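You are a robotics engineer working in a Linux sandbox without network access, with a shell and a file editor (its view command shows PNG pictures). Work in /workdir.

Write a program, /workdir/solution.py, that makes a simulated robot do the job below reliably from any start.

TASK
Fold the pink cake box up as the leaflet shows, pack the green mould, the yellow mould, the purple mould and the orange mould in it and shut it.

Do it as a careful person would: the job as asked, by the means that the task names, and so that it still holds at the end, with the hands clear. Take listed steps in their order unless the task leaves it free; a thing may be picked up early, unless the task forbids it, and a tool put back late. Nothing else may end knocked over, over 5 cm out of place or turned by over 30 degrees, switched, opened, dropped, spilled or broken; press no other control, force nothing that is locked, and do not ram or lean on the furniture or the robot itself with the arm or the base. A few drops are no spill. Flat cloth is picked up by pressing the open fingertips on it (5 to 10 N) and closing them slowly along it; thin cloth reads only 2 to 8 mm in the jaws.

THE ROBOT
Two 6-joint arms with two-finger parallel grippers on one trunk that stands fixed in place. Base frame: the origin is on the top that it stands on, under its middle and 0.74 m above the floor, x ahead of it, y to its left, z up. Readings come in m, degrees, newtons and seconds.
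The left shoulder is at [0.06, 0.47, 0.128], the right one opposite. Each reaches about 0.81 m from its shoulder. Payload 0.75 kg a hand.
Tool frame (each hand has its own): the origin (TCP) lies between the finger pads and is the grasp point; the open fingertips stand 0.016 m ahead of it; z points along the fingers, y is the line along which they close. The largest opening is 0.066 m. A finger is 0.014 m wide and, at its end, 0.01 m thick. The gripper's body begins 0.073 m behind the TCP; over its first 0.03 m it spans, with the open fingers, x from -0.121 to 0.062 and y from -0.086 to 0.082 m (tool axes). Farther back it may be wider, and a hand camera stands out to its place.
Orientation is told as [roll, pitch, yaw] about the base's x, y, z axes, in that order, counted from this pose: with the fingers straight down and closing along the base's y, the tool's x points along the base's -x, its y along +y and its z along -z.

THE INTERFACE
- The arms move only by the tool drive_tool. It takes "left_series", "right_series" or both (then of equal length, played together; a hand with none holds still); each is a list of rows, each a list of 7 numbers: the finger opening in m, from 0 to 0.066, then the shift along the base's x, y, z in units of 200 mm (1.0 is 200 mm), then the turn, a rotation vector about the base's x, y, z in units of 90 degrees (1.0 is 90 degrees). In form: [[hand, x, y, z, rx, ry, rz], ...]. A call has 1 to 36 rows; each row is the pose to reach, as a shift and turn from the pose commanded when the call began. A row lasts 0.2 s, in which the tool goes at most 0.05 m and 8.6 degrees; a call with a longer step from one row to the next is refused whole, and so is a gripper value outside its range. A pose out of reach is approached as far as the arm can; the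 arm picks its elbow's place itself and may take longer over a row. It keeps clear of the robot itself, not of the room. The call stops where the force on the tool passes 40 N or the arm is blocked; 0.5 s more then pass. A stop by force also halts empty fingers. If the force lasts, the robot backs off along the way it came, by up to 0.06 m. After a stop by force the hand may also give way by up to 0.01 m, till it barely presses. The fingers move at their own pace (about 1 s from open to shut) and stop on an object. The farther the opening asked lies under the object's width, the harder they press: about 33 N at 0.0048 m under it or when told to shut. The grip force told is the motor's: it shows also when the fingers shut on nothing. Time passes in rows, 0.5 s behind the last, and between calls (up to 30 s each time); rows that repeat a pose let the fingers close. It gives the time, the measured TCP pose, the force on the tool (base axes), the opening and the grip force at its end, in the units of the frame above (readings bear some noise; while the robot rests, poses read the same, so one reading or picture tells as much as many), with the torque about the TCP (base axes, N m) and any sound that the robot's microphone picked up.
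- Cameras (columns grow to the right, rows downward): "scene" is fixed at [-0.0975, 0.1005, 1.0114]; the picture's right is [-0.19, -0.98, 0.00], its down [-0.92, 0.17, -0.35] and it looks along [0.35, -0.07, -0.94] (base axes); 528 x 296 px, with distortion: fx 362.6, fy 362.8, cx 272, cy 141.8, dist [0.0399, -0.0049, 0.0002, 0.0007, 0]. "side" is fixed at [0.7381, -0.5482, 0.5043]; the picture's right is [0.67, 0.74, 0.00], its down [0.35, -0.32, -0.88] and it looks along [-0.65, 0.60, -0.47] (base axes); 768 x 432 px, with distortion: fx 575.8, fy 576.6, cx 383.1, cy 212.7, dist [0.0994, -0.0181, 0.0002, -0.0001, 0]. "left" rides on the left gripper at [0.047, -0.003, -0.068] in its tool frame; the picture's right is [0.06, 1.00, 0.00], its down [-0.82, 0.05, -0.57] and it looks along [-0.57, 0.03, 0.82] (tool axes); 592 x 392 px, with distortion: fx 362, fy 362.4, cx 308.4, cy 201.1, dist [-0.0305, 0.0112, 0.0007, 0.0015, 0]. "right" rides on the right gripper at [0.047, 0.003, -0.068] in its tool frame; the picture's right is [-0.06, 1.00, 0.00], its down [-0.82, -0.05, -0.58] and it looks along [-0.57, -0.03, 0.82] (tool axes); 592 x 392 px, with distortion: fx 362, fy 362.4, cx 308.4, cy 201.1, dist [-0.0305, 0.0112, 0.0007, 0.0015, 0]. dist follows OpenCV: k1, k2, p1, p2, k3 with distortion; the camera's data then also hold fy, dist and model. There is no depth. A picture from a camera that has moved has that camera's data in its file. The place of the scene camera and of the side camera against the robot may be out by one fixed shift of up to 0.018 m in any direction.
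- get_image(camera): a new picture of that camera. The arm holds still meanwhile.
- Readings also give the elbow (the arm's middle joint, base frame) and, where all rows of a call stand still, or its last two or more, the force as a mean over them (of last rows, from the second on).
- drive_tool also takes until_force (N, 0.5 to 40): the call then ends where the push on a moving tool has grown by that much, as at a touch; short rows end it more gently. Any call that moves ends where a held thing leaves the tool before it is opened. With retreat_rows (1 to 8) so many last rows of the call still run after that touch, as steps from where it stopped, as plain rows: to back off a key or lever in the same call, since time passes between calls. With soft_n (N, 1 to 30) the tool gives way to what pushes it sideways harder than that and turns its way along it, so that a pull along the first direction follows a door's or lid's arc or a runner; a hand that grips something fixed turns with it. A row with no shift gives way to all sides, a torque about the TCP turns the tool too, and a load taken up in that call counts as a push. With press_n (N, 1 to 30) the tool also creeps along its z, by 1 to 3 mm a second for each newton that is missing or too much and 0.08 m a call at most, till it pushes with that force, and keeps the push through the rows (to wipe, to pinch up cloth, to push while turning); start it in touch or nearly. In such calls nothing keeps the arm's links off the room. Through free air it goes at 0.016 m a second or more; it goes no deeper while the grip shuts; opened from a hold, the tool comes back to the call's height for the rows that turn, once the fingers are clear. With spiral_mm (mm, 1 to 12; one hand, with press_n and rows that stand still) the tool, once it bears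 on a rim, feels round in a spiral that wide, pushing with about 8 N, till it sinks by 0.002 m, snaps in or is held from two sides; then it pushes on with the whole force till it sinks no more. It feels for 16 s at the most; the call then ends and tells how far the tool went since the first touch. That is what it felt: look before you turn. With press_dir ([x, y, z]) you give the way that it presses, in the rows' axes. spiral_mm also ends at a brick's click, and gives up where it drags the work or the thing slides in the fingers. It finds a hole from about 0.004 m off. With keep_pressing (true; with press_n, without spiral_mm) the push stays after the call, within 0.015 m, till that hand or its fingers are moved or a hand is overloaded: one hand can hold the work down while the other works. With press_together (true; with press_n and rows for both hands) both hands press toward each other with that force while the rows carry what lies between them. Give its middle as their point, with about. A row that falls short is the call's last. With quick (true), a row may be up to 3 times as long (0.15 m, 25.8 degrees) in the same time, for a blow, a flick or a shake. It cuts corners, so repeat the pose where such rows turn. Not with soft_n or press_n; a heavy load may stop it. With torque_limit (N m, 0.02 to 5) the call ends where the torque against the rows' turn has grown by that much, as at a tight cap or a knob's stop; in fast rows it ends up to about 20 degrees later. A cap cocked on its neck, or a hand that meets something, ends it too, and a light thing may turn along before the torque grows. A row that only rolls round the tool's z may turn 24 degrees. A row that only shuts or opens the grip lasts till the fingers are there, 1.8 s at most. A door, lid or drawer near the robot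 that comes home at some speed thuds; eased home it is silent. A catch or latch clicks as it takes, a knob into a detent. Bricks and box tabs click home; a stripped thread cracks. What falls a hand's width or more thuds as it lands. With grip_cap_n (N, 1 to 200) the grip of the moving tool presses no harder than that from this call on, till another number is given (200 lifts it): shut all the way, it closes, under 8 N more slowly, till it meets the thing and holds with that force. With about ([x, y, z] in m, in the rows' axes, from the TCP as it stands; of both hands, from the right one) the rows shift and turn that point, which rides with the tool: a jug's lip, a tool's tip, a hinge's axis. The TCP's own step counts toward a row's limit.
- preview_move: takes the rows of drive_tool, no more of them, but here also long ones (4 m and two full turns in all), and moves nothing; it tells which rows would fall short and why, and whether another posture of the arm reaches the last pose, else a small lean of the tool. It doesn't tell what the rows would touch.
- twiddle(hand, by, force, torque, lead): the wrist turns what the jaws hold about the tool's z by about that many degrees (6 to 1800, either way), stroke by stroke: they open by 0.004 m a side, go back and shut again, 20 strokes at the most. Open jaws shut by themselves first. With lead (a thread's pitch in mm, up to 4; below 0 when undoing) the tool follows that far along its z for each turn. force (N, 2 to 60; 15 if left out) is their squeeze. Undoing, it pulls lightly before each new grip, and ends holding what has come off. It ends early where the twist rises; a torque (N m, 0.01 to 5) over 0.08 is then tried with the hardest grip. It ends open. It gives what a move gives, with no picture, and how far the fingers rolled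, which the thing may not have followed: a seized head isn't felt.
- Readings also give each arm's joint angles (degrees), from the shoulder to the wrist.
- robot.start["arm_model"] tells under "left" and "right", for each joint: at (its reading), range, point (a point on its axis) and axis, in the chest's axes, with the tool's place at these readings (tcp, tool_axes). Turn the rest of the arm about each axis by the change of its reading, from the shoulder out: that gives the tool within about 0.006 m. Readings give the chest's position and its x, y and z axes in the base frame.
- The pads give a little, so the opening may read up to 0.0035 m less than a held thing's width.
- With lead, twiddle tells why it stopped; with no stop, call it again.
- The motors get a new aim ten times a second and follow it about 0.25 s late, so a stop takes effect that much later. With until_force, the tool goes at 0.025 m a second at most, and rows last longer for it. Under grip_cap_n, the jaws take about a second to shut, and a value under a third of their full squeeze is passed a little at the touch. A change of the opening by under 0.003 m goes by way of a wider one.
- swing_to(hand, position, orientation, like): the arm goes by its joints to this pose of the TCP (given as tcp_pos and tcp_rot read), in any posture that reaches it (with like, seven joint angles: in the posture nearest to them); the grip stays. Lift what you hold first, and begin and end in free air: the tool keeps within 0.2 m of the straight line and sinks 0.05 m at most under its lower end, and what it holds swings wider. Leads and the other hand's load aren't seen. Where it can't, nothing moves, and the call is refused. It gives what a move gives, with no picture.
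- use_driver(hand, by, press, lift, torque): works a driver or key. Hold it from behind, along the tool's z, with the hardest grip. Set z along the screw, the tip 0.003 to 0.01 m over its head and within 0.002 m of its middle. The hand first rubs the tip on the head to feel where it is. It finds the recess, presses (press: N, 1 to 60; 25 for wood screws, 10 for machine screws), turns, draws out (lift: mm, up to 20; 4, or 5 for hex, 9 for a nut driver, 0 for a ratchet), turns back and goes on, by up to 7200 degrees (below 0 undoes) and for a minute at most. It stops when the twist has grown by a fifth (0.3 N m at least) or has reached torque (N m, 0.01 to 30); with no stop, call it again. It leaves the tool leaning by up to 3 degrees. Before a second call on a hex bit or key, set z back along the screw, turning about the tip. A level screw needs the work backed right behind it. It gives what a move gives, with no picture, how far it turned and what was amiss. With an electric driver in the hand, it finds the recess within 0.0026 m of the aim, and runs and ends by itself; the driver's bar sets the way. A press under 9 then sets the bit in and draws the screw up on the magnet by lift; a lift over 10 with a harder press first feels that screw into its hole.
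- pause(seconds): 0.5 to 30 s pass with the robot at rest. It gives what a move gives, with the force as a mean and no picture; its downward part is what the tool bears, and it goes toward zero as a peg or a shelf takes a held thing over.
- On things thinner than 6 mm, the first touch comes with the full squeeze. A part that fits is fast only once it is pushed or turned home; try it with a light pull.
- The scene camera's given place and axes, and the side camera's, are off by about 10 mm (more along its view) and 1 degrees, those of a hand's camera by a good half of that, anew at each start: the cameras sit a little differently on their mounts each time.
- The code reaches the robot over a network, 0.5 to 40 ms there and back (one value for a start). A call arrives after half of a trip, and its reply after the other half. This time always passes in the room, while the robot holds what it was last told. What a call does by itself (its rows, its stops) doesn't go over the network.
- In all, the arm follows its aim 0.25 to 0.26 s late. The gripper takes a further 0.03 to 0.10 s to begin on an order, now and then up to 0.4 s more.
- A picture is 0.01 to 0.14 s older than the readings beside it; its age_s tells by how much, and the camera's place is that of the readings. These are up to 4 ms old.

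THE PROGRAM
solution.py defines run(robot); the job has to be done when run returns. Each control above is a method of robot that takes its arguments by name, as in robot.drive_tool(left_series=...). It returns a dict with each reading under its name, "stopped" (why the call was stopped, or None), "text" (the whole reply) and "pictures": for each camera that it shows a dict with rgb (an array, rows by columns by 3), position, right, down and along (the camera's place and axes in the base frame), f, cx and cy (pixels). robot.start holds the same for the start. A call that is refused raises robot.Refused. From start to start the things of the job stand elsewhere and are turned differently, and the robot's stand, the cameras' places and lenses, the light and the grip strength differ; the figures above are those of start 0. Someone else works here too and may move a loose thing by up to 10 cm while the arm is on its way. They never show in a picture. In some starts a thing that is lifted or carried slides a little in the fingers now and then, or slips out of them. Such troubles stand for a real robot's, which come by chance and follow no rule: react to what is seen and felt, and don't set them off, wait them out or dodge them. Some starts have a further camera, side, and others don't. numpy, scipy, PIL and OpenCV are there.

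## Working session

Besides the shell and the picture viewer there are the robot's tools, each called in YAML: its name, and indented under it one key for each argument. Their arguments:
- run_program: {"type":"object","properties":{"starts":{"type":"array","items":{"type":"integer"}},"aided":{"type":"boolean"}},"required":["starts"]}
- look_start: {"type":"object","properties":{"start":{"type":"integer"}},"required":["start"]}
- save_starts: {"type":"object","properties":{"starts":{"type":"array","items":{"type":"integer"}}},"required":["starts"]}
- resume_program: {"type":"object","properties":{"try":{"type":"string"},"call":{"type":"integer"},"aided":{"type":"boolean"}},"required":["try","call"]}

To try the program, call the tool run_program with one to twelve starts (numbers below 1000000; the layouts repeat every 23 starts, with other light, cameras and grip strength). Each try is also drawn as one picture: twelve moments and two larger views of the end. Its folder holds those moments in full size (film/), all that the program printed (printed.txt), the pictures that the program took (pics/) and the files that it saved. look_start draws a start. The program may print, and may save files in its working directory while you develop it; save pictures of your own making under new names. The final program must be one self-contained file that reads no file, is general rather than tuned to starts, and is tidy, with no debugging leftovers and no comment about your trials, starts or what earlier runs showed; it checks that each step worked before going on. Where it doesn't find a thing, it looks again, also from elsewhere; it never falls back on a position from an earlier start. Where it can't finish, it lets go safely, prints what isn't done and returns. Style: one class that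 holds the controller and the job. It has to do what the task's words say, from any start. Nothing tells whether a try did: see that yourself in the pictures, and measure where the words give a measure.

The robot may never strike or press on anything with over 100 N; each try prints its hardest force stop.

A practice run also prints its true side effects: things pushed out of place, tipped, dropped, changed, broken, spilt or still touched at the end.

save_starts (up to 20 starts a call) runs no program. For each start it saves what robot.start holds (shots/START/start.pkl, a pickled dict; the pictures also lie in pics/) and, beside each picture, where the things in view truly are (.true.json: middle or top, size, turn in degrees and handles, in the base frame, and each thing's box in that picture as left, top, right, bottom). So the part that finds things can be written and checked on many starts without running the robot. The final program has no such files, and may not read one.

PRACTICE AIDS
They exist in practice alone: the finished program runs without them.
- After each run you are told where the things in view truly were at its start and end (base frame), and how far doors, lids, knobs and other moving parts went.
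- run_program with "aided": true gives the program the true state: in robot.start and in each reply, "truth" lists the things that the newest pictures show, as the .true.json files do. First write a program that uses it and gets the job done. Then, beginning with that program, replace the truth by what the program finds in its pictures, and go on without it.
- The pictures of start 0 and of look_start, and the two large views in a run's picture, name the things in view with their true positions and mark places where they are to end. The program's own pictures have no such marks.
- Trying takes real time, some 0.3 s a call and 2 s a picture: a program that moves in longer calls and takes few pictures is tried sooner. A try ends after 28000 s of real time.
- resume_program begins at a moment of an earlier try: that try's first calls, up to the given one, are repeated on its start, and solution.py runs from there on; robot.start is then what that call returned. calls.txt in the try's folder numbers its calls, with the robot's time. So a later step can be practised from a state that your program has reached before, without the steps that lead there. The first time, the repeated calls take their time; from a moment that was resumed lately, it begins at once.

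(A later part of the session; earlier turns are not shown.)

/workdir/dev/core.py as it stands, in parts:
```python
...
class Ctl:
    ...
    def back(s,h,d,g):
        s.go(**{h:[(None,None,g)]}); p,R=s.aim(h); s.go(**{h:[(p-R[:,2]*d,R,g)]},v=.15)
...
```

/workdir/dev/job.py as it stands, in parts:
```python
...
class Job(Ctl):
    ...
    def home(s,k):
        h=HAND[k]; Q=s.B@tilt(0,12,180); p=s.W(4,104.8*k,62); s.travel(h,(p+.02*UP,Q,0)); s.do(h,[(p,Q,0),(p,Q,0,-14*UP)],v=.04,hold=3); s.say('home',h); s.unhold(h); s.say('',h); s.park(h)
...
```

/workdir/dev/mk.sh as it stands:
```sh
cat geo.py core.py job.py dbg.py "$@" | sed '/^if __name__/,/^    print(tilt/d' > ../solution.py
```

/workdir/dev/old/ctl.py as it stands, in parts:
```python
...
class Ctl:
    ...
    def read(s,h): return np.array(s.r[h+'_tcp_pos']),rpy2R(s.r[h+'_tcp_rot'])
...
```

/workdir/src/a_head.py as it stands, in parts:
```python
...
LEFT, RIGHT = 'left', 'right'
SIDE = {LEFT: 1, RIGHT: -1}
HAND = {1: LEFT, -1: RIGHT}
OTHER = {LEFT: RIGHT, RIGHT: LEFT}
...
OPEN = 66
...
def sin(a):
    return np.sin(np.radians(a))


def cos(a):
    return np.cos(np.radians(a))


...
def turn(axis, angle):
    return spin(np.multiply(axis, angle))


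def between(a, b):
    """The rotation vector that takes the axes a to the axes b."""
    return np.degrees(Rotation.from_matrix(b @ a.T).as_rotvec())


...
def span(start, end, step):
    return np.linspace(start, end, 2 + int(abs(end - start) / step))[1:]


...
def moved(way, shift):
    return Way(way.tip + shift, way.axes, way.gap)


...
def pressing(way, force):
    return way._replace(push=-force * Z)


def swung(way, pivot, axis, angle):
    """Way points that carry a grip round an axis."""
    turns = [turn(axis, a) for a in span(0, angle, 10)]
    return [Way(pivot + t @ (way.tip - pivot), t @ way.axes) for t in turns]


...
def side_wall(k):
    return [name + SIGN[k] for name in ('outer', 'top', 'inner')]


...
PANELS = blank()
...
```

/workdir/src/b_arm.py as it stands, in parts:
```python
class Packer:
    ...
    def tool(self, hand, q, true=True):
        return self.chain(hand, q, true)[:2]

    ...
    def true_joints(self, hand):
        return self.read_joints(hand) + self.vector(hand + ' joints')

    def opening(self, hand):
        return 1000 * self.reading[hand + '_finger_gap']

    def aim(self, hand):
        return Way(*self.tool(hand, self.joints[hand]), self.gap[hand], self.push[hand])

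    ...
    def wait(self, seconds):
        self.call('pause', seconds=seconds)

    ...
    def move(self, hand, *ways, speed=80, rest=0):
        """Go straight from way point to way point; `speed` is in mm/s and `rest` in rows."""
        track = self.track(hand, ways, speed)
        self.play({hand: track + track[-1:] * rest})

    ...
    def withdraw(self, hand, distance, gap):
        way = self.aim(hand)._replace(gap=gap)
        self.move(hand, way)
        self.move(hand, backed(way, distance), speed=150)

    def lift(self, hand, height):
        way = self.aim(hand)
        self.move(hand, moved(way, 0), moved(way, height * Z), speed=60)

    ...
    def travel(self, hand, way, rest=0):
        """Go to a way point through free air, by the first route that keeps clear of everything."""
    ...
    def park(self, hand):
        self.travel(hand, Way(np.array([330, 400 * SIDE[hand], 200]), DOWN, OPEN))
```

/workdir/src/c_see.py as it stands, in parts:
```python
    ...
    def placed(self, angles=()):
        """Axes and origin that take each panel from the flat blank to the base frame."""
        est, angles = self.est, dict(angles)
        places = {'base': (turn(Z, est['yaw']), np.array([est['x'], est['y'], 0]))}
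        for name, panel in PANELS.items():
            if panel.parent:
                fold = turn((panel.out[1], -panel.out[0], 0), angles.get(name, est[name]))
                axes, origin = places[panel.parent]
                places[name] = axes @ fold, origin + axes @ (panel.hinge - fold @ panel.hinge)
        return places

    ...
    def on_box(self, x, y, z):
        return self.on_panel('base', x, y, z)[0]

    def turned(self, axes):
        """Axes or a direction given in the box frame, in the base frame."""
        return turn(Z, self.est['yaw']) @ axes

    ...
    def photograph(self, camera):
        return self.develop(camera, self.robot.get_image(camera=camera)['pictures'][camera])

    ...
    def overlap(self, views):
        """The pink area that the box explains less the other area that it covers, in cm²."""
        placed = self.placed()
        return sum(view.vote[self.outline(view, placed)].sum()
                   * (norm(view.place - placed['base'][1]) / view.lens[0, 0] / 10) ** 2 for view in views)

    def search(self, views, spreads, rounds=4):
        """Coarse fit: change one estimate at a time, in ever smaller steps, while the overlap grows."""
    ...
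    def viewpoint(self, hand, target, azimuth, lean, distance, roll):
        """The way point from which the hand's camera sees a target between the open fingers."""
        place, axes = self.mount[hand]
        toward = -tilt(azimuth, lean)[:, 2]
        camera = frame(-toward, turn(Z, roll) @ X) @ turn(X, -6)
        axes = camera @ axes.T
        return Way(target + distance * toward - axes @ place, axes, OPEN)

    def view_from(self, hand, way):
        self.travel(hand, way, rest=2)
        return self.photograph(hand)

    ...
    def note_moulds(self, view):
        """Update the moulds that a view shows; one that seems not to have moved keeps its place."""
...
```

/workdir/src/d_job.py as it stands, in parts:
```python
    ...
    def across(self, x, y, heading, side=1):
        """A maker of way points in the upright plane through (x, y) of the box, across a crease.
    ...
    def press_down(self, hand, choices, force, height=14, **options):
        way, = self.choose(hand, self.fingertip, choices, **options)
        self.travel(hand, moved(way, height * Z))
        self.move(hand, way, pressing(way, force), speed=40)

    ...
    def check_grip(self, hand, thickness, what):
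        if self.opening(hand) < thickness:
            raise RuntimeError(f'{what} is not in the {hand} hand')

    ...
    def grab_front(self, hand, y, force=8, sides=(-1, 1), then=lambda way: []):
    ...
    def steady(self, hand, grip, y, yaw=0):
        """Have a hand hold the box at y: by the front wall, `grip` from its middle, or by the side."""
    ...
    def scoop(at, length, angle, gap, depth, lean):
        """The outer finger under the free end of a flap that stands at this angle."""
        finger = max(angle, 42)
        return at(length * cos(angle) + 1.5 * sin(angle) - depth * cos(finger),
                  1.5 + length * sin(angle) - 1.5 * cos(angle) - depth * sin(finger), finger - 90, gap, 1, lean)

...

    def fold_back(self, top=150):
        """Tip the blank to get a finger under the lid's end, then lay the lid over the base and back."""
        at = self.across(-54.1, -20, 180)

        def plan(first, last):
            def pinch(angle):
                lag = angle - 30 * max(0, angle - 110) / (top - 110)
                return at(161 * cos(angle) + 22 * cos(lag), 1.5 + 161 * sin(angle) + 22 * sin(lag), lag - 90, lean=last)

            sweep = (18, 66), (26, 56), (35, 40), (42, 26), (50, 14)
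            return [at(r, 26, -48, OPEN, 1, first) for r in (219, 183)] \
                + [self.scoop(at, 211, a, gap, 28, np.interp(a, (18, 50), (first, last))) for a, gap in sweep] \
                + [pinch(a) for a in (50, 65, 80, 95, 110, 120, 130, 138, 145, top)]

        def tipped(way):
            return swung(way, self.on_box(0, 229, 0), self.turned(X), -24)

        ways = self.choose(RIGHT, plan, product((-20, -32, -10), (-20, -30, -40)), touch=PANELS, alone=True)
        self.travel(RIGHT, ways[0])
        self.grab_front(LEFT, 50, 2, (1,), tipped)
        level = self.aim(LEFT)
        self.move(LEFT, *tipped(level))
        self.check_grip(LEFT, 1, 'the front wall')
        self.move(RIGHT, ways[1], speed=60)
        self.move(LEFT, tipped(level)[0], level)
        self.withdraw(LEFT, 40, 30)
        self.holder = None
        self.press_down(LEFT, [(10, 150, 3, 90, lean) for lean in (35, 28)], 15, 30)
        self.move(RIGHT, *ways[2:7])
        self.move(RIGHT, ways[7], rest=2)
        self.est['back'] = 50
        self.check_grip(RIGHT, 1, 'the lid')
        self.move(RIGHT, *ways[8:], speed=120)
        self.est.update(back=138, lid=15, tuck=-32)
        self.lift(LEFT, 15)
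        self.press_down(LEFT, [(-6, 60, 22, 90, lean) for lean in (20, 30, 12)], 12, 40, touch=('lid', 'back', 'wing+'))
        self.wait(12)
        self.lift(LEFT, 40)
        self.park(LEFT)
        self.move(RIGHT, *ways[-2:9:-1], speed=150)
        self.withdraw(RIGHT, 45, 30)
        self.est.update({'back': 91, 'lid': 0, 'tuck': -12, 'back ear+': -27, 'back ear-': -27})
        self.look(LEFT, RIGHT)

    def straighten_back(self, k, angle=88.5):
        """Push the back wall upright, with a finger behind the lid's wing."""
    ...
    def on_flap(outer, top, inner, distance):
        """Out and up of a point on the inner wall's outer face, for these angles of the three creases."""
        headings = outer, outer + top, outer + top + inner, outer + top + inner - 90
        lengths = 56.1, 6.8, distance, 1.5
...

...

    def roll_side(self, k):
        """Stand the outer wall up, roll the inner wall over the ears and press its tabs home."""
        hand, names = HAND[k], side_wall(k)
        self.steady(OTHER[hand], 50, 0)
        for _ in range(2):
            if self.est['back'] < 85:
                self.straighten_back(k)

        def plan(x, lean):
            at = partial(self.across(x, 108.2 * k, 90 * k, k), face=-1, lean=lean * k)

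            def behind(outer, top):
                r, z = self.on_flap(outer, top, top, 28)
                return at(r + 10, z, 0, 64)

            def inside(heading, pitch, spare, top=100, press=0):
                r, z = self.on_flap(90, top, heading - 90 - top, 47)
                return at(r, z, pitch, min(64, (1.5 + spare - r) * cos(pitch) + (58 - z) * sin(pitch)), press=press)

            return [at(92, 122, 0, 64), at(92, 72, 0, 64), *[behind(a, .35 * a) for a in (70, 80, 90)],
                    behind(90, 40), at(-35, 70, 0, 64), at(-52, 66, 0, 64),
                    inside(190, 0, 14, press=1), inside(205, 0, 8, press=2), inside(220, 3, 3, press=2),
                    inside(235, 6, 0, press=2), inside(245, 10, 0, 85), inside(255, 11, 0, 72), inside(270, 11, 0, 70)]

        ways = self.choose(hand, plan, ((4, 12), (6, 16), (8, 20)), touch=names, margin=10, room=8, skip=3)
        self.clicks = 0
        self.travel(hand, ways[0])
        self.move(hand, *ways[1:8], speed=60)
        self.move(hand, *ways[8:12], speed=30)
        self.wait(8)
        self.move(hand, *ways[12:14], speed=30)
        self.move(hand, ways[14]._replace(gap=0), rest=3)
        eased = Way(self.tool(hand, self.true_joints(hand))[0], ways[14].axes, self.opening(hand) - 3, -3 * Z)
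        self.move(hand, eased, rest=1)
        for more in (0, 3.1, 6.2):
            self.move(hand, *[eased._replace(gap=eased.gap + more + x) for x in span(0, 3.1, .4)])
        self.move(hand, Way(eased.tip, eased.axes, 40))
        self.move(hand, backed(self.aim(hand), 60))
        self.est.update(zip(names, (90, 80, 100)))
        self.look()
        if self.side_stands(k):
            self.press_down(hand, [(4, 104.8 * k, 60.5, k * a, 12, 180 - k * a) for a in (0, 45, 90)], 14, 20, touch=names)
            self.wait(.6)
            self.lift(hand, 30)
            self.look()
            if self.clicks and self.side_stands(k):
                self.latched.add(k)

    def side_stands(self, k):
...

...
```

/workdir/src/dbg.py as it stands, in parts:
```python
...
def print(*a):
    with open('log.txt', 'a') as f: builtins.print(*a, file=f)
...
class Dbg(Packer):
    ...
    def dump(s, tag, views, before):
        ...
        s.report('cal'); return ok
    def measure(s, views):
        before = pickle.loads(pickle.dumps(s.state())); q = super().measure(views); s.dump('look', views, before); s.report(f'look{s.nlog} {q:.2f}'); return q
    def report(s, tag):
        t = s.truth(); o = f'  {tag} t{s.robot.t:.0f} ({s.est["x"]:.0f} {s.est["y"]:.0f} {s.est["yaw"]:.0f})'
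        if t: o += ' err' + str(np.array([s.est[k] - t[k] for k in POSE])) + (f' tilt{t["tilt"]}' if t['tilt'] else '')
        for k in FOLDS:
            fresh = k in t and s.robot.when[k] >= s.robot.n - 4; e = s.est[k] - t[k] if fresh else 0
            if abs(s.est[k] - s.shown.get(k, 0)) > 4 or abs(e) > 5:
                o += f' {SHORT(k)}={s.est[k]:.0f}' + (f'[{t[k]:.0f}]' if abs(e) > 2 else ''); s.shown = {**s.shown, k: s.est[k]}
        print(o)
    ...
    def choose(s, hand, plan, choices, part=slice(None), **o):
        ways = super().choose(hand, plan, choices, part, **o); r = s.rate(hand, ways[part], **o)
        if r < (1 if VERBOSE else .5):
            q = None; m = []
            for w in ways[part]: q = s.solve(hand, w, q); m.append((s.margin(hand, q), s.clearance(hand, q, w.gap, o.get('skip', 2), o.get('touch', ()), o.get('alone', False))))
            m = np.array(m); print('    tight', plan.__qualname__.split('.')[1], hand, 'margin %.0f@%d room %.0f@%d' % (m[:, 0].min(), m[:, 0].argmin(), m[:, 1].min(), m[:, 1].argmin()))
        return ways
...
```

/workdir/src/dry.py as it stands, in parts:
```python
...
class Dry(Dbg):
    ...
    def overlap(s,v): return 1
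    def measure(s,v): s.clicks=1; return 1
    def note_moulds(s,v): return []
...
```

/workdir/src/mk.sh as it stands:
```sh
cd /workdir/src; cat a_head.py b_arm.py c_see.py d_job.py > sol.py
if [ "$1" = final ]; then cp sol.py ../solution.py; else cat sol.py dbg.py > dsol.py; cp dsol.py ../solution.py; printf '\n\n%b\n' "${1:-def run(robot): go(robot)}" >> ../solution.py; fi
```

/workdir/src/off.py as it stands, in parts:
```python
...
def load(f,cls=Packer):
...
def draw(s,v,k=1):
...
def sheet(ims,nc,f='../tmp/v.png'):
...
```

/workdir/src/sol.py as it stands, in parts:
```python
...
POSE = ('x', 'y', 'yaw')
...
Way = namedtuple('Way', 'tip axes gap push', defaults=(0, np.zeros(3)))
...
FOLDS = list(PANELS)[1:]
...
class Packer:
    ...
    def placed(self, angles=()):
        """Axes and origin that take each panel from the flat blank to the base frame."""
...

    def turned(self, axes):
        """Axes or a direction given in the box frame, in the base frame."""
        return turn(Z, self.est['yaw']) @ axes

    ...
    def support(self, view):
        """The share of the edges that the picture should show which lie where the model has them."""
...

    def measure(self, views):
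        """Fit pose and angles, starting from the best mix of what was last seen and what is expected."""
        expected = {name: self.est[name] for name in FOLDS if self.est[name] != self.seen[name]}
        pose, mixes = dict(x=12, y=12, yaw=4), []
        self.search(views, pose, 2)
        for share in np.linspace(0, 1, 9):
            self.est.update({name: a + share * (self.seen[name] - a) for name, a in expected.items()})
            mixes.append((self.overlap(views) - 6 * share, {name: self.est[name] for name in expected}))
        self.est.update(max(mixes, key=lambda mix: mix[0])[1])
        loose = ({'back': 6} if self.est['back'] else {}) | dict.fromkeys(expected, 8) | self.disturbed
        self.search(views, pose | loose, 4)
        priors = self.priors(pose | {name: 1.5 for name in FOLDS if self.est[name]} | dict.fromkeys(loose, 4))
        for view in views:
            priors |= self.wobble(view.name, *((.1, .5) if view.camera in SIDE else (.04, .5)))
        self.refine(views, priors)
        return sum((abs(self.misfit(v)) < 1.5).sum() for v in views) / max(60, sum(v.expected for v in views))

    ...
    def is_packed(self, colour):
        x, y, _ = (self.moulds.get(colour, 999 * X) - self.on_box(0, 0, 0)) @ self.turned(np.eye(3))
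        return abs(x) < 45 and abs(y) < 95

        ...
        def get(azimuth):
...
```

```bash
cd /workdir/src; export OMP_NUM_THREADS=1; cat > ed.py <<'E'
def sub(f,a,b,n=1):
    s=open(f).read(); assert s.count(a)>=1,(f,a); assert n==0 or s.count(a)==1,('many',f,a); open(f,'w').write(s.replace(a,b))
def meth(f,name,text):
    import re
    s=open(f).read(); m=re.search(r'^    (@staticmethod\n    )?def '+name+r'\(',s,re.M); e=re.search(r'^(    (def |@|# ----)|def |\ndef )',s[m.end():],re.M)
    open(f,'w').write(s[:m.start()]+(text.strip('\n')+'\n\n' if text else '')+(s[m.end()+e.start():] if e else ''))
A,B,C,D='a_head.py','b_arm.py','c_see.py','d_job.py'
E
python3 - <<'E'
from ed import *
sub(C,'''        places = {'base': (turn(Z, est['yaw']), np.array([est['x'], est['y'], 0]))}
''','''        places = {'base': (turn(Z, est['yaw']) @ turn(Y, est['pitch']),
                           np.array([est['x'], est['y'], 54 * sin(est['pitch'])]))}
''')
meth(D,'fold_back','''
    def fold_back(self, top=150):
        """Tip the blank to get a finger under the lid's end, then lay the lid over the base and back."""
        def sweep(at, length, lean):
            def pinch(angle):
                lag = angle - 30 * max(0, angle - 110) / (top - 110)
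                return at(161 * cos(angle) + length * cos(lag), 1.5 + 161 * sin(angle) + length * sin(lag), lag - 90, lean=lean)

            return [pinch(a) for a in (50, 65, 80, 95, 110, 120, 130, 138, 145, top)]

        def plan(first, last):
            at, rise = self.across(-54.1, -20, 180), ((18, 66), (26, 56), (35, 40), (42, 26), (50, 14))
            return [at(r, LOWZ, -48, OPEN, 1, first) for r in (219, 183)] \\
                + [self.scoop(at, 211, a, gap, 28, np.interp(a, (18, 50), (first, last))) for a, gap in rise] \\
                + sweep(at, 22, last)

        def tipped(way):
            return swung(way, self.on_box(0, 229, 0), self.turned(X), -24)

        ways = self.choose(RIGHT, plan, product((-20, -32, -10), (-20, -30, -40)), touch=PANELS, alone=True)
        self.travel(RIGHT, ways[0])
        self.grab_front(LEFT, 50, 2, (1,), tipped)
        level = self.aim(LEFT)
        self.move(LEFT, *tipped(level))
        self.check_grip(LEFT, 1, 'the front wall')
        self.move(RIGHT, ways[1], speed=60)
        self.move(LEFT, tipped(level)[0], level)
        self.withdraw(LEFT, 40, 30)
        self.holder = None
        self.press_down(LEFT, [(10, 150, 3, 90, lean) for lean in (35, 28)], 15, 30)
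        self.move(RIGHT, *ways[2:7])
        self.move(RIGHT, ways[7], rest=2)
        self.est.update(back=38, lid=12, tuck=3, pitch=3)
        self.seen.update(self.est)
        self.check_grip(RIGHT, 1, 'the lid')
        self.disturbed = dict(back=8, lid=5, pitch=2)
        self.recognise([self.photograph(camera) for camera in (LEFT, 'scene')])
        out, along, up = (self.tool(RIGHT, self.true_joints(RIGHT))[0] - self.on_box(-54.1, 0, 1.5)) @ self.turned(np.eye(3))
        self.est['pitch'] = 0
        lean = np.degrees(np.arcsin(ways[7].axes[:, 2] @ self.turned(Y)))
        ways = sweep(self.across(-54.1, along, 180), np.clip(np.hypot(out, up) - 159, 10, 50), -lean)
        print('    sweep', out, along, up, np.hypot(out, up), lean, between(ways[0].axes, self.aim(RIGHT).axes))
        self.move(RIGHT, *ways[1:], speed=120)
        self.est.update(back=138, lid=15, tuck=-32)
        self.lift(LEFT, 15)
        self.press_down(LEFT, [(-8, 60, 22, 90, lean) for lean in (20, 30, 12)], 12, 40, touch=('lid', 'back', 'wing+'))
        self.wait(12)
        self.lift(LEFT, 40)
        self.park(LEFT)
        self.move(RIGHT, *ways[-2:2:-1], speed=150)
        self.withdraw(RIGHT, 45, 30)
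        self.est.update({'back': 91, 'lid': 1, 'tuck': -12, 'back ear+': -27, 'back ear-': -27})
        self.seen.update(self.est)
        self.disturbed = {'back': 15, 'lid': 15, 'tuck': 10, 'back ear+': 10, 'back ear-': 10}
        self.look(LEFT, RIGHT)
''')
meth(D,'look','''
    def recognise(self, views):
        """Measure the box in these views; it may have been moved."""
        expected = dict(self.est)
        for shift in ((0, 0), *product((-70, 0, 70), repeat=2)):
            self.est.update(x=expected['x'] + shift[0], y=expected['y'] + shift[1])
            self.search(views, dict(x=30, y=30, yaw=10), 2)
            if self.overlap(views) > 0 and self.measure(views) > .6:
                self.seen, self.disturbed = dict(self.est), {}
                return True
            self.est.update(expected)
        return False

    def look(self, *hands, lean=42):
        """Measure the box again, with the scene camera and these hands' cameras or the free one."""
        for azimuths in ((50, 70, 30, 90), (90, 20, 70, 110), (20, 50, 0)):
            views = []
            for hand in hands or [OTHER[self.holder]]:
                k, middle = SIDE[hand], self.on_box(-15, 0, 25 + 45 * sin(self.est['back']))

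                def plan(azimuth, distance, roll):
                    return [self.viewpoint(hand, middle, k * azimuth, lean, distance, k * (azimuth + roll))]

                choices = product(azimuths, (340, 400), (180, 135, 225, 90, 270))
                views.append(self.view_from(hand, *self.choose(hand, plan, choices, margin=15, room=50)))
            views.append(self.photograph('scene'))
            if self.recognise(views):
                self.visible = {colour for view in views[::-1] for colour in self.note_moulds(view)}
                return
        raise RuntimeError('the box was not recognised')
''')
sub(D,"        self.holder = None\n        for hand in SIDE:\n            self.load","        self.holder, self.est['pitch'] = None, 0\n        for hand in SIDE:\n            self.load")
sub('dbg.py',"        ways = super().choose(hand, plan, choices, part, **o); r =","        choices = list(choices); ways = super().choose(hand, plan, choices, part, **o); r =")
sub('dbg.py',"'margin %.0f@%d room","next(c for c in choices if all(np.allclose(a.tip, b.tip) and np.allclose(a.axes, b.axes) for a, b in zip(plan(*c), ways))), 'margin %.0f@%d room")
sub('dbg.py',"(f' tilt{t[\"tilt\"]}' if t['tilt'] else '')","(f' tilt{t[\"tilt\"]}/{s.est[\"pitch\"]:.0f}' if t['tilt'] else '')")
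meth(D,'roll_side','''
    def roll_side(self, k):
        """Stand the outer wall up, roll the inner wall over the ears and press its tabs home."""
        hand, names = HAND[k], side_wall(k)
        self.steady(OTHER[hand], 50, 0)
        for _ in range(2):
            if self.est['back'] < 85:
                self.straighten_back(k)
        outside = 62 + max(40, self.on_flap(*[self.est[name] for name in names], 55)[0])

        def plan(x, lean):
            at = partial(self.across(x, 108.2 * k, 90 * k, k), lean=lean * k)

            def inside(heading, top, pitch, spare=0, press=0):
                r, z = self.on_flap(90, top, heading - 90 - top, np.interp(heading, (220, 255), (46, 43)))
                width = 1.5 + spare - r
                gap = max(width / cos(pitch), width * cos(pitch) + (58 - z) * sin(pitch))
                return at(r, z, pitch, min(64, gap), -1, press=press)

            return [at(r, z, -45, 64, 1) for r, z in ((outside, 85), (outside, 40), (4, 36))] + [
                inside(*row) for row in ((165, 65, -32, 3), (190, 90, -16, 3, 1), (205, 100, -5, 3, 2), (220, 100, 3, 2, 2),
                                         (235, 100, 6, 0, 2), (245, 85, 10), (255, 72, 11), (270, 70, 11))]

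        ways = self.choose(hand, plan, ((4, 12), (6, 16), (8, 20)), touch=names, margin=10, room=8, skip=3)
        self.clicks = 0
        self.travel(hand, ways[0])
        self.move(hand, *ways[1:4], speed=60)
        self.move(hand, *ways[4:8], speed=40)
        self.wait(8)
        self.move(hand, *ways[8:10], speed=30)
        self.move(hand, ways[10]._replace(gap=0), rest=3)
        eased = pressing(ways[10]._replace(gap=self.opening(hand) - 3), EASE)
        self.move(hand, eased, rest=1)
        for more in (0, 3.1, 6.2):
            self.move(hand, *[eased._replace(gap=eased.gap + more + x) for x in span(0, 3.1, .4)])
        self.withdraw(hand, 65, 40)
        self.est.update(zip(names, (90, 80, 100)))
        self.look()
        if self.side_stands(k):
            self.press_down(hand, [(4, 104.8 * k, 60.5, k * a, 12, 180 - k * a) for a in (0, 45, 90)], 14, 20, touch=names)
            self.wait(.6)
            self.lift(hand, 30)
            self.look()
            if self.clicks and self.side_stands(k):
                self.latched.add(k)
''')
E
sh mk.sh "def run(robot): globals().update(VERBOSE=True, SIDECAM=True, LOWZ=26, EASE=10); go(robot, steps=1)"; python3 -c "import ast;ast.parse(open('../solution.py').read())"
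```

```text
(no output)
```

resume_program:
  try: "063_start0"
  call: 71
  aided: true

```text
start 0: the program ran to its end; ended at 238 s after 49 calls; force stops 0; side effects: none; picture: runs/068_start0/film.png
truly, at the start (base frame, m): pink cake box middle [0.222, -0.044, 0.002], turned 75.0 degrees; mould middle [0.104, 0.311, 0.02], turned -109.0 degrees; pink cake box inside top [0.218, -0.043, 0.003], turned 75.0 degrees; mould middle [0.077, 0.231, 0.02], turned -102.0 degrees; mould middle [0.184, 0.284, 0.02], turned -95.0 degrees; mould middle [0.157, 0.204, 0.02], turned -88.0 degrees; pink cake box right front ear middle [0.333, 0.059, 0.002], turned to -0.0 degrees (shut 90.0, open 0.0); pink cake box right outer wall middle [0.258, 0.088, 0.002], turned to -0.0 degrees (shut 90.0, open 0.0); pink cake box front wall middle [0.301, -0.065, 0.002], turned to -0.0 degrees (shut 90.0, open 0.0); pink cake box right wall top middle [0.266, 0.118, 0.002], turned to 0.0 degrees (shut 90.0, open 0.0); pink cake box right inner wall middle [0.274, 0.148, 0.002], turned to 0.0 degrees (shut 90.0, open 0.0); pink cake box right back ear middle [0.178, 0.101, 0.002], turned to 0.0 degrees (shut 90.0, open 0.0); pink cake box back wall middle [0.143, -0.023, 0.002], turned to -0.0 degrees (shut 90.0, open 0.0); pink cake box left front ear middle [0.267, -0.189, 0.002], turned to -0.0 degrees (shut 90.0, open 0.0); pink cake box right lid wing middle [0.095, 0.111, 0.002], turned to 0.0 degrees (shut 90.0, open 0.0); pink cake box left outer wall middle [0.187, -0.176, 0.002], turned to -0.0 degrees (shut 90.0, open 0.0)
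truly, at the end (base frame, m): pink cake box middle [0.292, -0.102, 0.002], turned 93.0 degrees; mould middle [0.104, 0.311, 0.02], turned -109.0 degrees; pink cake box inside top [0.288, -0.103, 0.003], turned 93.0 degrees; mould middle [0.077, 0.231, 0.02], turned -102.0 degrees; mould middle [0.184, 0.284, 0.02], turned -95.0 degrees; mould middle [0.157, 0.204, 0.02], turned -88.0 degrees; pink cake box left lid wing middle [0.247, -0.222, 0.111], turned to 0.6 degrees (shut 90.0, open 0.0); pink cake box tuck flap middle [0.239, -0.105, 0.187], turned to -9.4 degrees (shut 90.0, open 0.0); pink cake box right lid wing middle [0.234, 0.012, 0.111], turned to -1.3 degrees (shut 90.0, open 0.0); pink cake box left front ear middle [0.359, -0.227, 0.028], turned to -12.0 degrees (shut 90.0, open 0.0); pink cake box right front ear middle [0.346, 0.029, 0.028], turned to -12.0 degrees (shut 90.0, open 0.0); pink cake box lid middle [0.24, -0.105, 0.11], turned to 1.5 degrees (shut 90.0, open 0.0); pink cake box front wall middle [0.348, -0.099, 0.029], turned to 86.5 degrees (shut 90.0, open 0.0); pink cake box left outer wall middle [0.299, -0.239, 0.002], turned to 0.1 degrees (shut 90.0, open 0.0); pink cake box left wall top middle [0.301, -0.27, 0.002], turned to 0.4 degrees (shut 90.0, open 0.0); pink cake box right outer wall middle [0.285, 0.034, 0.003], turned to 3.2 degrees (shut 90.0, open 0.0)
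truly, parts that move: pink cake box right front ear turns from 90 (shut) to 0 (open) degrees: -0 at the start, -12.1 to -0 on the way, -12 at the end; pink cake box right outer wall turns from 90 (shut) to 0 (open) degrees: -0 at the start, -0 to 5 on the way, 3.2 at the end; pink cake box front wall turns from 90 (shut) to 0 (open) degrees: -0 at the start, -0 to 91.7 on the way, 86.5 at the end; pink cake box right wall top turns from 90 (shut) to 0 (open) degrees: 0 at the start, 0 to 2.1 on the way, 1.3 at the end; pink cake box right inner wall turns from 90 (shut) to 0 (open) degrees: 0 at the start, 0 to 1.7 on the way, 1.2 at the end; pink cake box right back ear turns from 90 (shut) to 0 (open) degrees: 0 at the start, -41.9 to 4.1 on the way, -20.3 at the end; pink cake box back wall turns from 90 (shut) to 0 (open) degrees: -0 at the start, -0.1 to 151.6 on the way, 90.4 at the end; pink cake box left front ear turns from 90 (shut) to 0 (open) degrees: -0 at the start, -12.1 to -0 on the way, -12 at the end
stopped at 120;
```

resume_program:
  try: "063_start9"
  call: 180
  aided: true

```text
start 9: the program ran to its end; ended at 514 s after 42 calls; force stops 0; side effects: cake box front is still touched; picture: runs/069_start9/film.png
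truly, at the start (base frame, m): pink cake box middle [0.29, 0.056, 0.002], turned 105.0 degrees; mould middle [0.124, 0.333, 0.021], turned -166.0 degrees; pink cake box inside top [0.287, 0.055, 0.003], turned 105.0 degrees; mould middle [0.042, 0.313, 0.021], turned -159.0 degrees; mould middle [0.143, 0.251, 0.021], turned -152.0 degrees; mould middle [0.062, 0.231, 0.021], turned -145.0 degrees; pink cake box right inner wall middle [0.239, 0.248, 0.002], turned to 0.0 degrees (shut 90.0, open 0.0); pink cake box right front ear middle [0.335, 0.201, 0.002], turned to -0.0 degrees (shut 90.0, open 0.0); pink cake box right wall top middle [0.247, 0.218, 0.002], turned to -0.0 degrees (shut 90.0, open 0.0); pink cake box left inner wall middle [0.342, -0.136, 0.002], turned to -0.0 degrees (shut 90.0, open 0.0); pink cake box right outer wall middle [0.255, 0.188, 0.002], turned to -0.0 degrees (shut 90.0, open 0.0); pink cake box left wall top middle [0.334, -0.106, 0.002], turned to -0.0 degrees (shut 90.0, open 0.0); small white board middle [0.093, 0.282, 0.005], turned -166.0 degrees; pink cake box left outer wall middle [0.326, -0.076, 0.002], turned to -0.0 degrees (shut 90.0, open 0.0); pink cake box right back ear middle [0.179, 0.159, 0.002], turned to 0.0 degrees (shut 90.0, open 0.0)
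truly, at the end (base frame, m): pink cake box middle [0.267, 0.002, 0.002], turned 91.0 degrees; mould middle [0.124, 0.332, 0.02], turned -167.0 degrees; pink cake box inside top [0.263, 0.002, 0.003], turned 91.0 degrees; mould middle [0.042, 0.313, 0.02], turned -160.0 degrees; mould middle [0.143, 0.251, 0.02], turned -153.0 degrees; mould middle [0.062, 0.231, 0.02], turned -146.0 degrees; pink cake box front wall middle [0.322, 0.003, 0.029], turned to 88.4 degrees (shut 90.0, open 0.0); pink cake box right front ear middle [0.296, 0.108, 0.029], turned to 88.4 degrees (shut 90.0, open 0.0); pink cake box right outer wall middle [0.265, 0.13, 0.021], turned to 44.8 degrees (shut 90.0, open 0.0); pink cake box right back ear middle [0.233, 0.109, 0.03], turned to 83.3 degrees (shut 90.0, open 0.0); pink cake box right wall top middle [0.264, 0.151, 0.044], turned to 31.3 degrees (shut 90.0, open 0.0); pink cake box right inner wall middle [0.264, 0.158, 0.074], turned to 1.3 degrees (shut 90.0, open 0.0); pink cake box back wall middle [0.211, 0.001, 0.03], turned to 86.2 degrees (shut 90.0, open 0.0); pink cake box lid middle [0.206, 0.001, 0.11], turned to 0.6 degrees (shut 90.0, open 0.0); pink cake box right lid wing middle [0.205, 0.118, 0.111], turned to 0.8 degrees (shut 90.0, open 0.0); pink cake box left front ear middle [0.3, -0.103, 0.029], turned to 89.5 degrees (shut 90.0, open 0.0)
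truly, parts that move: pink cake box right inner wall turns from 90 (shut) to 0 (open) degrees: 0 at the start, 0 to 1.4 on the way, 1.3 at the end; pink cake box right front ear turns from 90 (shut) to 0 (open) degrees: -0 at the start, -0 to 88.5 on the way, 88.4 at the end; pink cake box right wall top turns from 90 (shut) to 0 (open) degrees: -0 at the start, -0 to 31.4 on the way, 31.3 at the end; pink cake box left inner wall turns from 90 (shut) to 0 (open) degrees: -0 at the start, -0 to 111.7 on the way, 92.9 at the end; pink cake box right outer wall turns from 90 (shut) to 0 (open) degrees: -0 at the start, -0 to 44.9 on the way, 44.8 at the end; pink cake box left wall top turns from 90 (shut) to 0 (open) degrees: -0 at the start, -0 to 99 on the way, 87.4 at the end; pink cake box left outer wall turns from 90 (shut) to 0 (open) degrees: -0 at the start, -0 to 90.5 on the way, 89.5 at the end; pink cake box right back ear turns from 90 (shut) to 0 (open) degrees: 0 at the start, 0 to 83.3 on the way, 83.3 at the end
stopped at 222;
```

```bash
cd /workdir/runs; cat 068_start0/log.txt 069_start9/log.txt | cut -c1-200
```

```text
  resumed /workdir/runs/064_start0/at_back_wall_folded.pkl
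back_wall_folded #71
    tight fold_back right (-32, -20) margin 37@16 room 1@0
    pinch_wall:955 #75 Le[-1.3 -1.2  1.7] F[ 1. -2.  5.] g29.8 
    pinch_wall:956 #77 Le[-1.4 -0.6 -2. ] F[ 1. -1.  3.] g2.5 x=282
    pinch_wall:957 #79 Le[-1.5 -0.6 -2. ] F[ 3. -5.  6.] g2.5 
    fold_back:1105 #81 Le[ 1.3  0.4 -0.9] F[  9. -12.  -2.] g2.4 front=79 i+=2 o+=5 x=287 y=-98 tilt=25
    fold_back:1107 #83 Re[-1.8  0.3  0.7] F[-5.  5. -3.] g66.0 wing+=2
    fold_back:1108 #85 Le[10.   5.5  3. ] F[-7. 17.  3.] g2.6 front=92 back=2 x=294 y=-115 tilt=6
    withdraw:435 #87 Le[ 1.2  3.  -3.3] F[-4.  8. -0.] g29.5 front=88
    withdraw:436 #89 Le[ 2.5  2.8 -0.1] F[  8. -14.  -0.] g29.5 x=298 y=-108 yaw=-1 tilt=5
    press_down:939 #92 Le[ 1.1 -0.3 -0.1] F[ 1. -2. 15.] g0.0 o+=5 be+=4
    fold_back:1112 #94 Re[-2.6  1.  -2.6] F[-2. -1. -6.] g13.9 tuck=4 lid=13 x=307 yaw=1
    fold_back:1113 #96 Re[-2.3  1.  -1.5] F[ 3.  0. -0.] g2.8 lid=12
  look4 0.67 t190 (311 -104 2) err[4.9 3.8 1.4] tilt4/0 back=31 lid=12
    sweep -147.6427834982184 -14.113014311560642 138.17446469977628 202.21417906311987 16.236493684642028 [ 2.9 -0.  -3.3]
    fold_back:1124 #100 Re[-1.7 -2.3  4.7] F[-18. -12.   0.] g2.2 tuck=-29 be+=-6 x=315 yaw=5 tilt=2
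    lift:440 #102 Le[ 1.9  2.4 -1.5] F[-0.  2. -8.] g0.0 lid=10 wing+=-2 x=318 y=-105
    press_down:939 #105 Le[ 5.  -3.3 14.1] F[-1.  4. 19.] g0.0 tuck=-26 lid=0 back=145 be+=-16 x=322
    lift:440 #108 Le[-0.6 -0.7  0.2] F[ 0. -1. -6.] g0.0 back=146 be+=-31 x=319
    fold_back:1131 #111 Re[0.2 1.  1.2] F[6. 8. 3.] g2.0 be-=-20 tuck=-8 back=97 be+=-20 x=289 yaw=3 tilt=5
    withdraw:435 #113 Re[-0.   0.5  1. ] F[-2. -1. -1.] g29.5 x=292 tilt=0
    withdraw:436 #115 Re[ 0.2 -1.2  0.5] F[-1.  0. -5.] g29.5 back=90
  look5 0.87 t238 (294 -102 3) err[1.7 0.4 0.3] back=91 lid=2 tuck=-10 be+=-19 be-=-20
back_ear-_folded #120
stopped at 120
  resumed /workdir/runs/067_start9/at_side_wall-_locked.pkl
side_wall-_locked #180
    straighten_back:1150 #183 Re[-1.  -0.1 -0.3] F[-5. -7. -2.] g0.0 
    straighten_back:1151 #185 Re[ 0.2 -1.1 -0.5] F[-1. -0. -6.] g0.0 
  look14 0.79 t463 (270 4 1) err[2.7 0.7 0. ] back=87
    tight roll_side right (4, 12) margin 37@9 room 4@10
    roll_side:1248 #191 Re[ 1.1 -1.   0.8] F[-7. -9.  1.] g65.7 i-=9 be-=90
    roll_side:1249 #193 Re[-0.1  1.   0.5] F[-6. -9.  2.] g39.1 i-=46 top-=99
    roll_side:1251 #196 Re[-0.5  3.1  1.9] F[-0. -2.  3.] g29.7 i-=60
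    roll_side:1252 #198 Re[0.9 1.6 7.6] F[2. 6. 4.] g12.9 i-=112 top-=68
    roll_side:1254 #200 Re[1.1 1.7 7.6] F[ 2.  3. 15.] g12.9 
    roll_side:1256 #202 Re[1.3 1.8 6.6] F[-1. -2. 10.] g14.0 i-=104 top-=76
    NOTE #203 heard: click, click
    roll_side:1256 #204 Re[ 1.8 -0.3 -0.8] F[-1.  1.  2.] g18.7 i-=99 top-=81
    roll_side:1256 #206 Re[ 2.2 -0.6 -1.1] F[-2. -2.  2.] g19.6 
    withdraw:435 #208 Re[ 2.3 -0.9 -1.3] F[-0. -0.  2.] g39.6 
    withdraw:436 #210 Re[ 0.7 -0.4 -1.8] F[-3. -4. -5.] g39.6 
  look15 0.75 t501 (269 3 1) err[ 2.1  0.8 -0.2] be-=81[89] o-=90 top-=81 i-=100[98]
    press_down:939 #216 Re[ 0.1  1.3 -1.2] F[ 3.  4. 19.] g0.0 i-=93 top-=87
    lift:440 #219 Re[-0.3  0.2  0.4] F[ 1. -0. -6.] g0.0 
  look16 0.74 t514 (269 3 1) err[ 2.1  0.9 -0.2] top-=81[87] i-=100[93]
side_wall+_locked #222
stopped at 222
```

```bash
cd /workdir/src; export OMP_NUM_THREADS=1; cat > t7.py <<'E'
from off import *
import off
s,V,d=load(sys.argv[1]); T=d['truth']; 
t=time.time(); q=s.measure(V); print(q,np.array([s.est[k]-T[k] for k in POSE]),s.est['pitch'],{k:(round(s.est[k]),round(T.get(k,999))) for k in FOLDS if s.est[k]},[round(s.support(v),2) for v in V],[v.expected for v in V])
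sheet([draw(s,v,1.3 if v.camera!='scene' else 1.5) for v in V],2)
E
python3 t7.py ../runs/068_start0/look04.pkl
```

```text
0.6728110599078341 [4.9 3.8 1.4] 0.2494750156187868 {'front': (87, 86), 'back': (31, 2), 'lid': (12, 12), 'tuck': (4, 4), 'front ear+': (-9, -12), 'front ear-': (-15, -12)} [np.float64(0.56), np.float64(0.7)] [np.int64(43), np.int64(174)]
```

View /workdir/tmp/v.png

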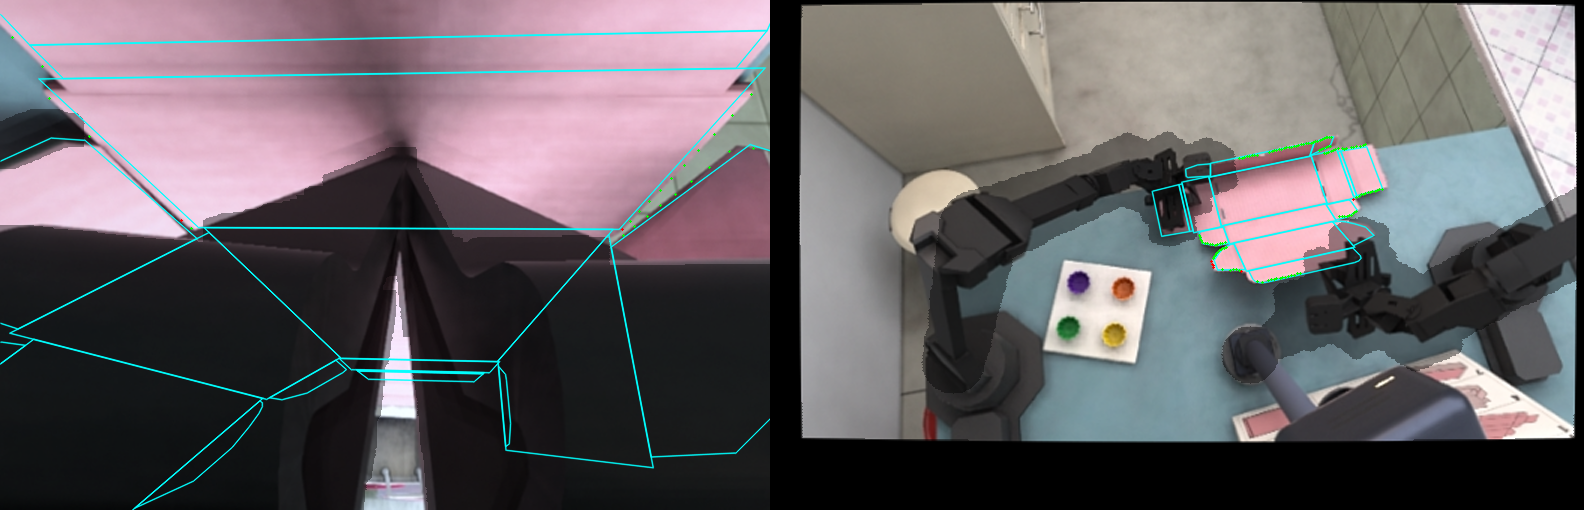

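```bash
cd /workdir/src; export OMP_NUM_THREADS=1; python3 - <<'E'
from ed import *
sub(C,'''        places = {'base': (turn(Z, est['yaw']) @ turn(Y, est['pitch']),
                           np.array([est['x'], est['y'], 54 * sin(est['pitch'])]))}
''','''        places = {'base': (turn(Z, est['yaw']), np.array([est['x'], est['y'], 0]))}
''')
sub(C,'''    def turned(self, axes):''','''    def in_box(self, point):
        axes, origin = self.placed()['base']
        return (point - origin) @ axes

    def turned(self, axes):''')
sub(D,"self.holder, self.est['pitch'] = None, 0","self.holder = None")
sub('dbg.py',"""/{s.est["pitch"]:.0f}'""","'")
sub(D,"(self.moulds.get(colour, 999 * X) - self.on_box(0, 0, 0)) @ self.turned(np.eye(3))","self.in_box(self.moulds.get(colour, 999 * X))")
sub(D,'''        def sweep(at, length, lean):
            def pinch(angle):
                lag = angle - 30 * max(0, angle - 110) / (top - 110)
                return at(161 * cos(angle) + length * cos(lag), 1.5 + 161 * sin(angle) + length * sin(lag), lag - 90, lean=lean)

            return [pinch(a) for a in (50, 65, 80, 95, 110, 120, 130, 138, 145, top)]
''','''        def sweep(y, length, axes):
            def pinch(angle):
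                lag = angle - 30 * max(0, angle - 110) / (top - 110)
                out, up = np.dot((161, length), cos([angle, lag])), np.dot((161, length), sin([angle, lag]))
                return Way(self.on_box(-54.1 - out, y, 1.5 + up), turn(self.turned(Y), lag - 50) @ axes)

            return [pinch(a) for a in (50, 65, 80, 95, 110, 120, 130, 138, 145, top)]
''')
sub(D,"+ sweep(at, 22, last)","+ sweep(-20, 22, at(0, 0, -40, lean=last).axes)")
s=open(D).read(); a=s.index("        self.est.update(back=38, lid=12"); b=s.index("        self.move(RIGHT, *ways[1:], speed=120)")
s=s[:a]+'''        self.assume({'back': 34, 'lid': 12, 'tuck': 3}, 8)
        self.check_grip(RIGHT, 1, 'the lid')
        self.recognise([self.photograph(camera) for camera in (LEFT, 'scene')])
        x, y, z = self.in_box(self.tool(RIGHT, self.true_joints(RIGHT))[0])
        ways = sweep(y, np.clip(np.hypot(x + 54.1, z) - 161, 10, 50), ways[7].axes)
        print('    sweep', x, y, z, np.hypot(x + 54.1, z))
'''+s[b:]
open(D,'w').write(s)
sub(D,'''        self.est.update({'back': 91, 'lid': 1, 'tuck': -12, 'back ear+': -27, 'back ear-': -27})
        self.seen.update(self.est)
        self.disturbed = {'back': 15, 'lid': 15, 'tuck': 10, 'back ear+': 10, 'back ear-': 10}
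''','''        self.assume({'back': 91, 'lid': 1, 'tuck': -12, 'back ear+': -27, 'back ear-': -27}, 12)
''')
meth(D,'recognise','''
    def assume(self, angles, spread):
        """Take these panels to stand at about these angles, whatever was seen of them before."""
        self.est.update(angles)
        self.seen.update(angles)
        self.disturbed = dict.fromkeys(angles, spread)

    def recognise(self, views):
        """Measure the box in these views. If it fits badly, it may have been bent or moved."""
        expected, best = dict(self.est), (.5, None)
        bent = {name: 12 for name in FOLDS if self.est[name]} | self.disturbed
        shifts = sorted(product((0, -70, 70), repeat=2), key=norm)
        for loose, (x, y) in [(self.disturbed, (0, 0)), (bent, (0, 0)), *product([self.disturbed], shifts[1:])]:
            self.est.update(x=expected['x'] + x, y=expected['y'] + y)
            self.search(views, dict(x=30, y=30, yaw=10), 2)
            support = self.measure(views, loose) if self.overlap(views) > 0 else 0
            if support > best[0] + .03:
                best = support, dict(self.est)
            self.est.update(expected)
            if best[0] > (.72 if loose is not bent else .6):
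                break
        if best[1]:
            self.est.update(best[1])
            self.seen, self.disturbed = best[1], {}
        return bool(best[1])
''')
sub(D,"    def measure(self, views):","    def measure(self, views, loose):")
sub(D,"dict.fromkeys(expected, 8) | self.disturbed","dict.fromkeys(expected, 8) | loose")
sub('dbg.py',"def measure(s, views):","def measure(s, views, loose):")
sub('dbg.py',"super().measure(views); s.dump('look', views, before)","super().measure(views, loose); s.dump('look', views, before | {'disturbed': loose})")
sub('dry.py',"def measure(s,v):","def measure(s,v,l):")
sub('t7.py',"s.measure(V)","s.measure(V,s.disturbed)"); sub('t7.py',",s.est['pitch']","")
sub(D,", EASE)",", 10)")
E
sh mk.sh "def run(robot): globals().update(VERBOSE=True, SIDECAM=True, LOWZ=15); go(robot, steps=1)"; python3 t7.py ../runs/063_start11/look32.pkl
```

```text
0.8796033994334278 [ 7.8 -0.4 -0.4] {'front': (88, 88), 'back': (93, 91), 'lid': (83, 91), 'tuck': (90, 88), 'front ear+': (88, 90), 'back ear+': (84, 90), 'wing+': (87, 89), 'outer+': (91, 90), 'top+': (81, 84), 'inner+': (100, 95), 'front ear-': (89, 90), 'back ear-': (82, 90), 'wing-': (84, 89), 'outer-': (90, 90), 'top-': (80, 87), 'inner-': (100, 92)} [np.float64(0.97), np.float64(0.92), np.float64(0.74)] [np.int64(231), np.int64(248), np.int64(227)]
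```

resume_program:
  try: "063_start0"
  call: 71
  aided: true

```text
start 0: the program ran to its end; ended at 248 s after 49 calls; force stops 0; side effects: none; picture: runs/070_start0/film.png
truly, at the start (base frame, m): pink cake box middle [0.222, -0.044, 0.002], turned 75.0 degrees; mould middle [0.104, 0.311, 0.02], turned -109.0 degrees; pink cake box inside top [0.218, -0.043, 0.003], turned 75.0 degrees; mould middle [0.077, 0.231, 0.02], turned -102.0 degrees; mould middle [0.184, 0.284, 0.02], turned -95.0 degrees; mould middle [0.157, 0.204, 0.02], turned -88.0 degrees; pink cake box right front ear middle [0.333, 0.059, 0.002], turned to -0.0 degrees (shut 90.0, open 0.0); pink cake box right outer wall middle [0.258, 0.088, 0.002], turned to -0.0 degrees (shut 90.0, open 0.0); pink cake box front wall middle [0.301, -0.065, 0.002], turned to -0.0 degrees (shut 90.0, open 0.0); pink cake box right wall top middle [0.266, 0.118, 0.002], turned to 0.0 degrees (shut 90.0, open 0.0); pink cake box right inner wall middle [0.274, 0.148, 0.002], turned to 0.0 degrees (shut 90.0, open 0.0); pink cake box right back ear middle [0.178, 0.101, 0.002], turned to 0.0 degrees (shut 90.0, open 0.0); pink cake box back wall middle [0.143, -0.023, 0.002], turned to -0.0 degrees (shut 90.0, open 0.0); pink cake box left front ear middle [0.267, -0.189, 0.002], turned to -0.0 degrees (shut 90.0, open 0.0); pink cake box right lid wing middle [0.095, 0.111, 0.002], turned to 0.0 degrees (shut 90.0, open 0.0); pink cake box left outer wall middle [0.187, -0.176, 0.002], turned to -0.0 degrees (shut 90.0, open 0.0)
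truly, at the end (base frame, m): pink cake box middle [0.295, -0.106, 0.002], turned 88.0 degrees; mould middle [0.104, 0.311, 0.02], turned -109.0 degrees; pink cake box inside top [0.291, -0.106, 0.003], turned 88.0 degrees; mould middle [0.077, 0.231, 0.02], turned -102.0 degrees; mould middle [0.184, 0.284, 0.02], turned -95.0 degrees; mould middle [0.157, 0.204, 0.02], turned -88.0 degrees; pink cake box tuck flap middle [0.247, -0.104, 0.186], turned to -12.8 degrees (shut 90.0, open 0.0); pink cake box right lid wing middle [0.251, 0.013, 0.111], turned to 0.0 degrees (shut 90.0, open 0.0); pink cake box left lid wing middle [0.243, -0.222, 0.111], turned to 0.6 degrees (shut 90.0, open 0.0); pink cake box right front ear middle [0.36, 0.02, 0.028], turned to -12.4 degrees (shut 90.0, open 0.0); pink cake box left front ear middle [0.351, -0.236, 0.028], turned to -12.0 degrees (shut 90.0, open 0.0); pink cake box lid middle [0.247, -0.104, 0.11], turned to 2.3 degrees (shut 90.0, open 0.0); pink cake box front wall middle [0.351, -0.108, 0.029], turned to 87.3 degrees (shut 90.0, open 0.0); pink cake box right wall top middle [0.301, 0.061, 0.008], turned to 1.2 degrees (shut 90.0, open 0.0); pink cake box right outer wall middle [0.3, 0.03, 0.005], turned to 6.4 degrees (shut 90.0, open 0.0); pink cake box right inner wall middle [0.302, 0.092, 0.013], turned to 1.1 degrees (shut 90.0, open 0.0)
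truly, parts that move: pink cake box right front ear turns from 90 (shut) to 0 (open) degrees: -0 at the start, -12.4 to -0 on the way, -12.4 at the end; pink cake box right outer wall turns from 90 (shut) to 0 (open) degrees: -0 at the start, -0 to 7.8 on the way, 6.4 at the end; pink cake box front wall turns from 90 (shut) to 0 (open) degrees: -0 at the start, -0 to 91.8 on the way, 87.3 at the end; pink cake box right wall top turns from 90 (shut) to 0 (open) degrees: 0 at the start, 0 to 2.4 on the way, 1.2 at the end; pink cake box right inner wall turns from 90 (shut) to 0 (open) degrees: 0 at the start, 0 to 2 on the way, 1.1 at the end; pink cake box right back ear turns from 90 (shut) to 0 (open) degrees: 0 at the start, -49.2 to 4.3 on the way, -23.8 at the end; pink cake box back wall turns from 90 (shut) to 0 (open) degrees: -0 at the start, -0.8 to 153.9 on the way, 91.8 at the end; pink cake box left front ear turns from 90 (shut) to 0 (open) degrees: -0 at the start, -12.1 to -0 on the way, -12 at the end
stopped at 120;
```

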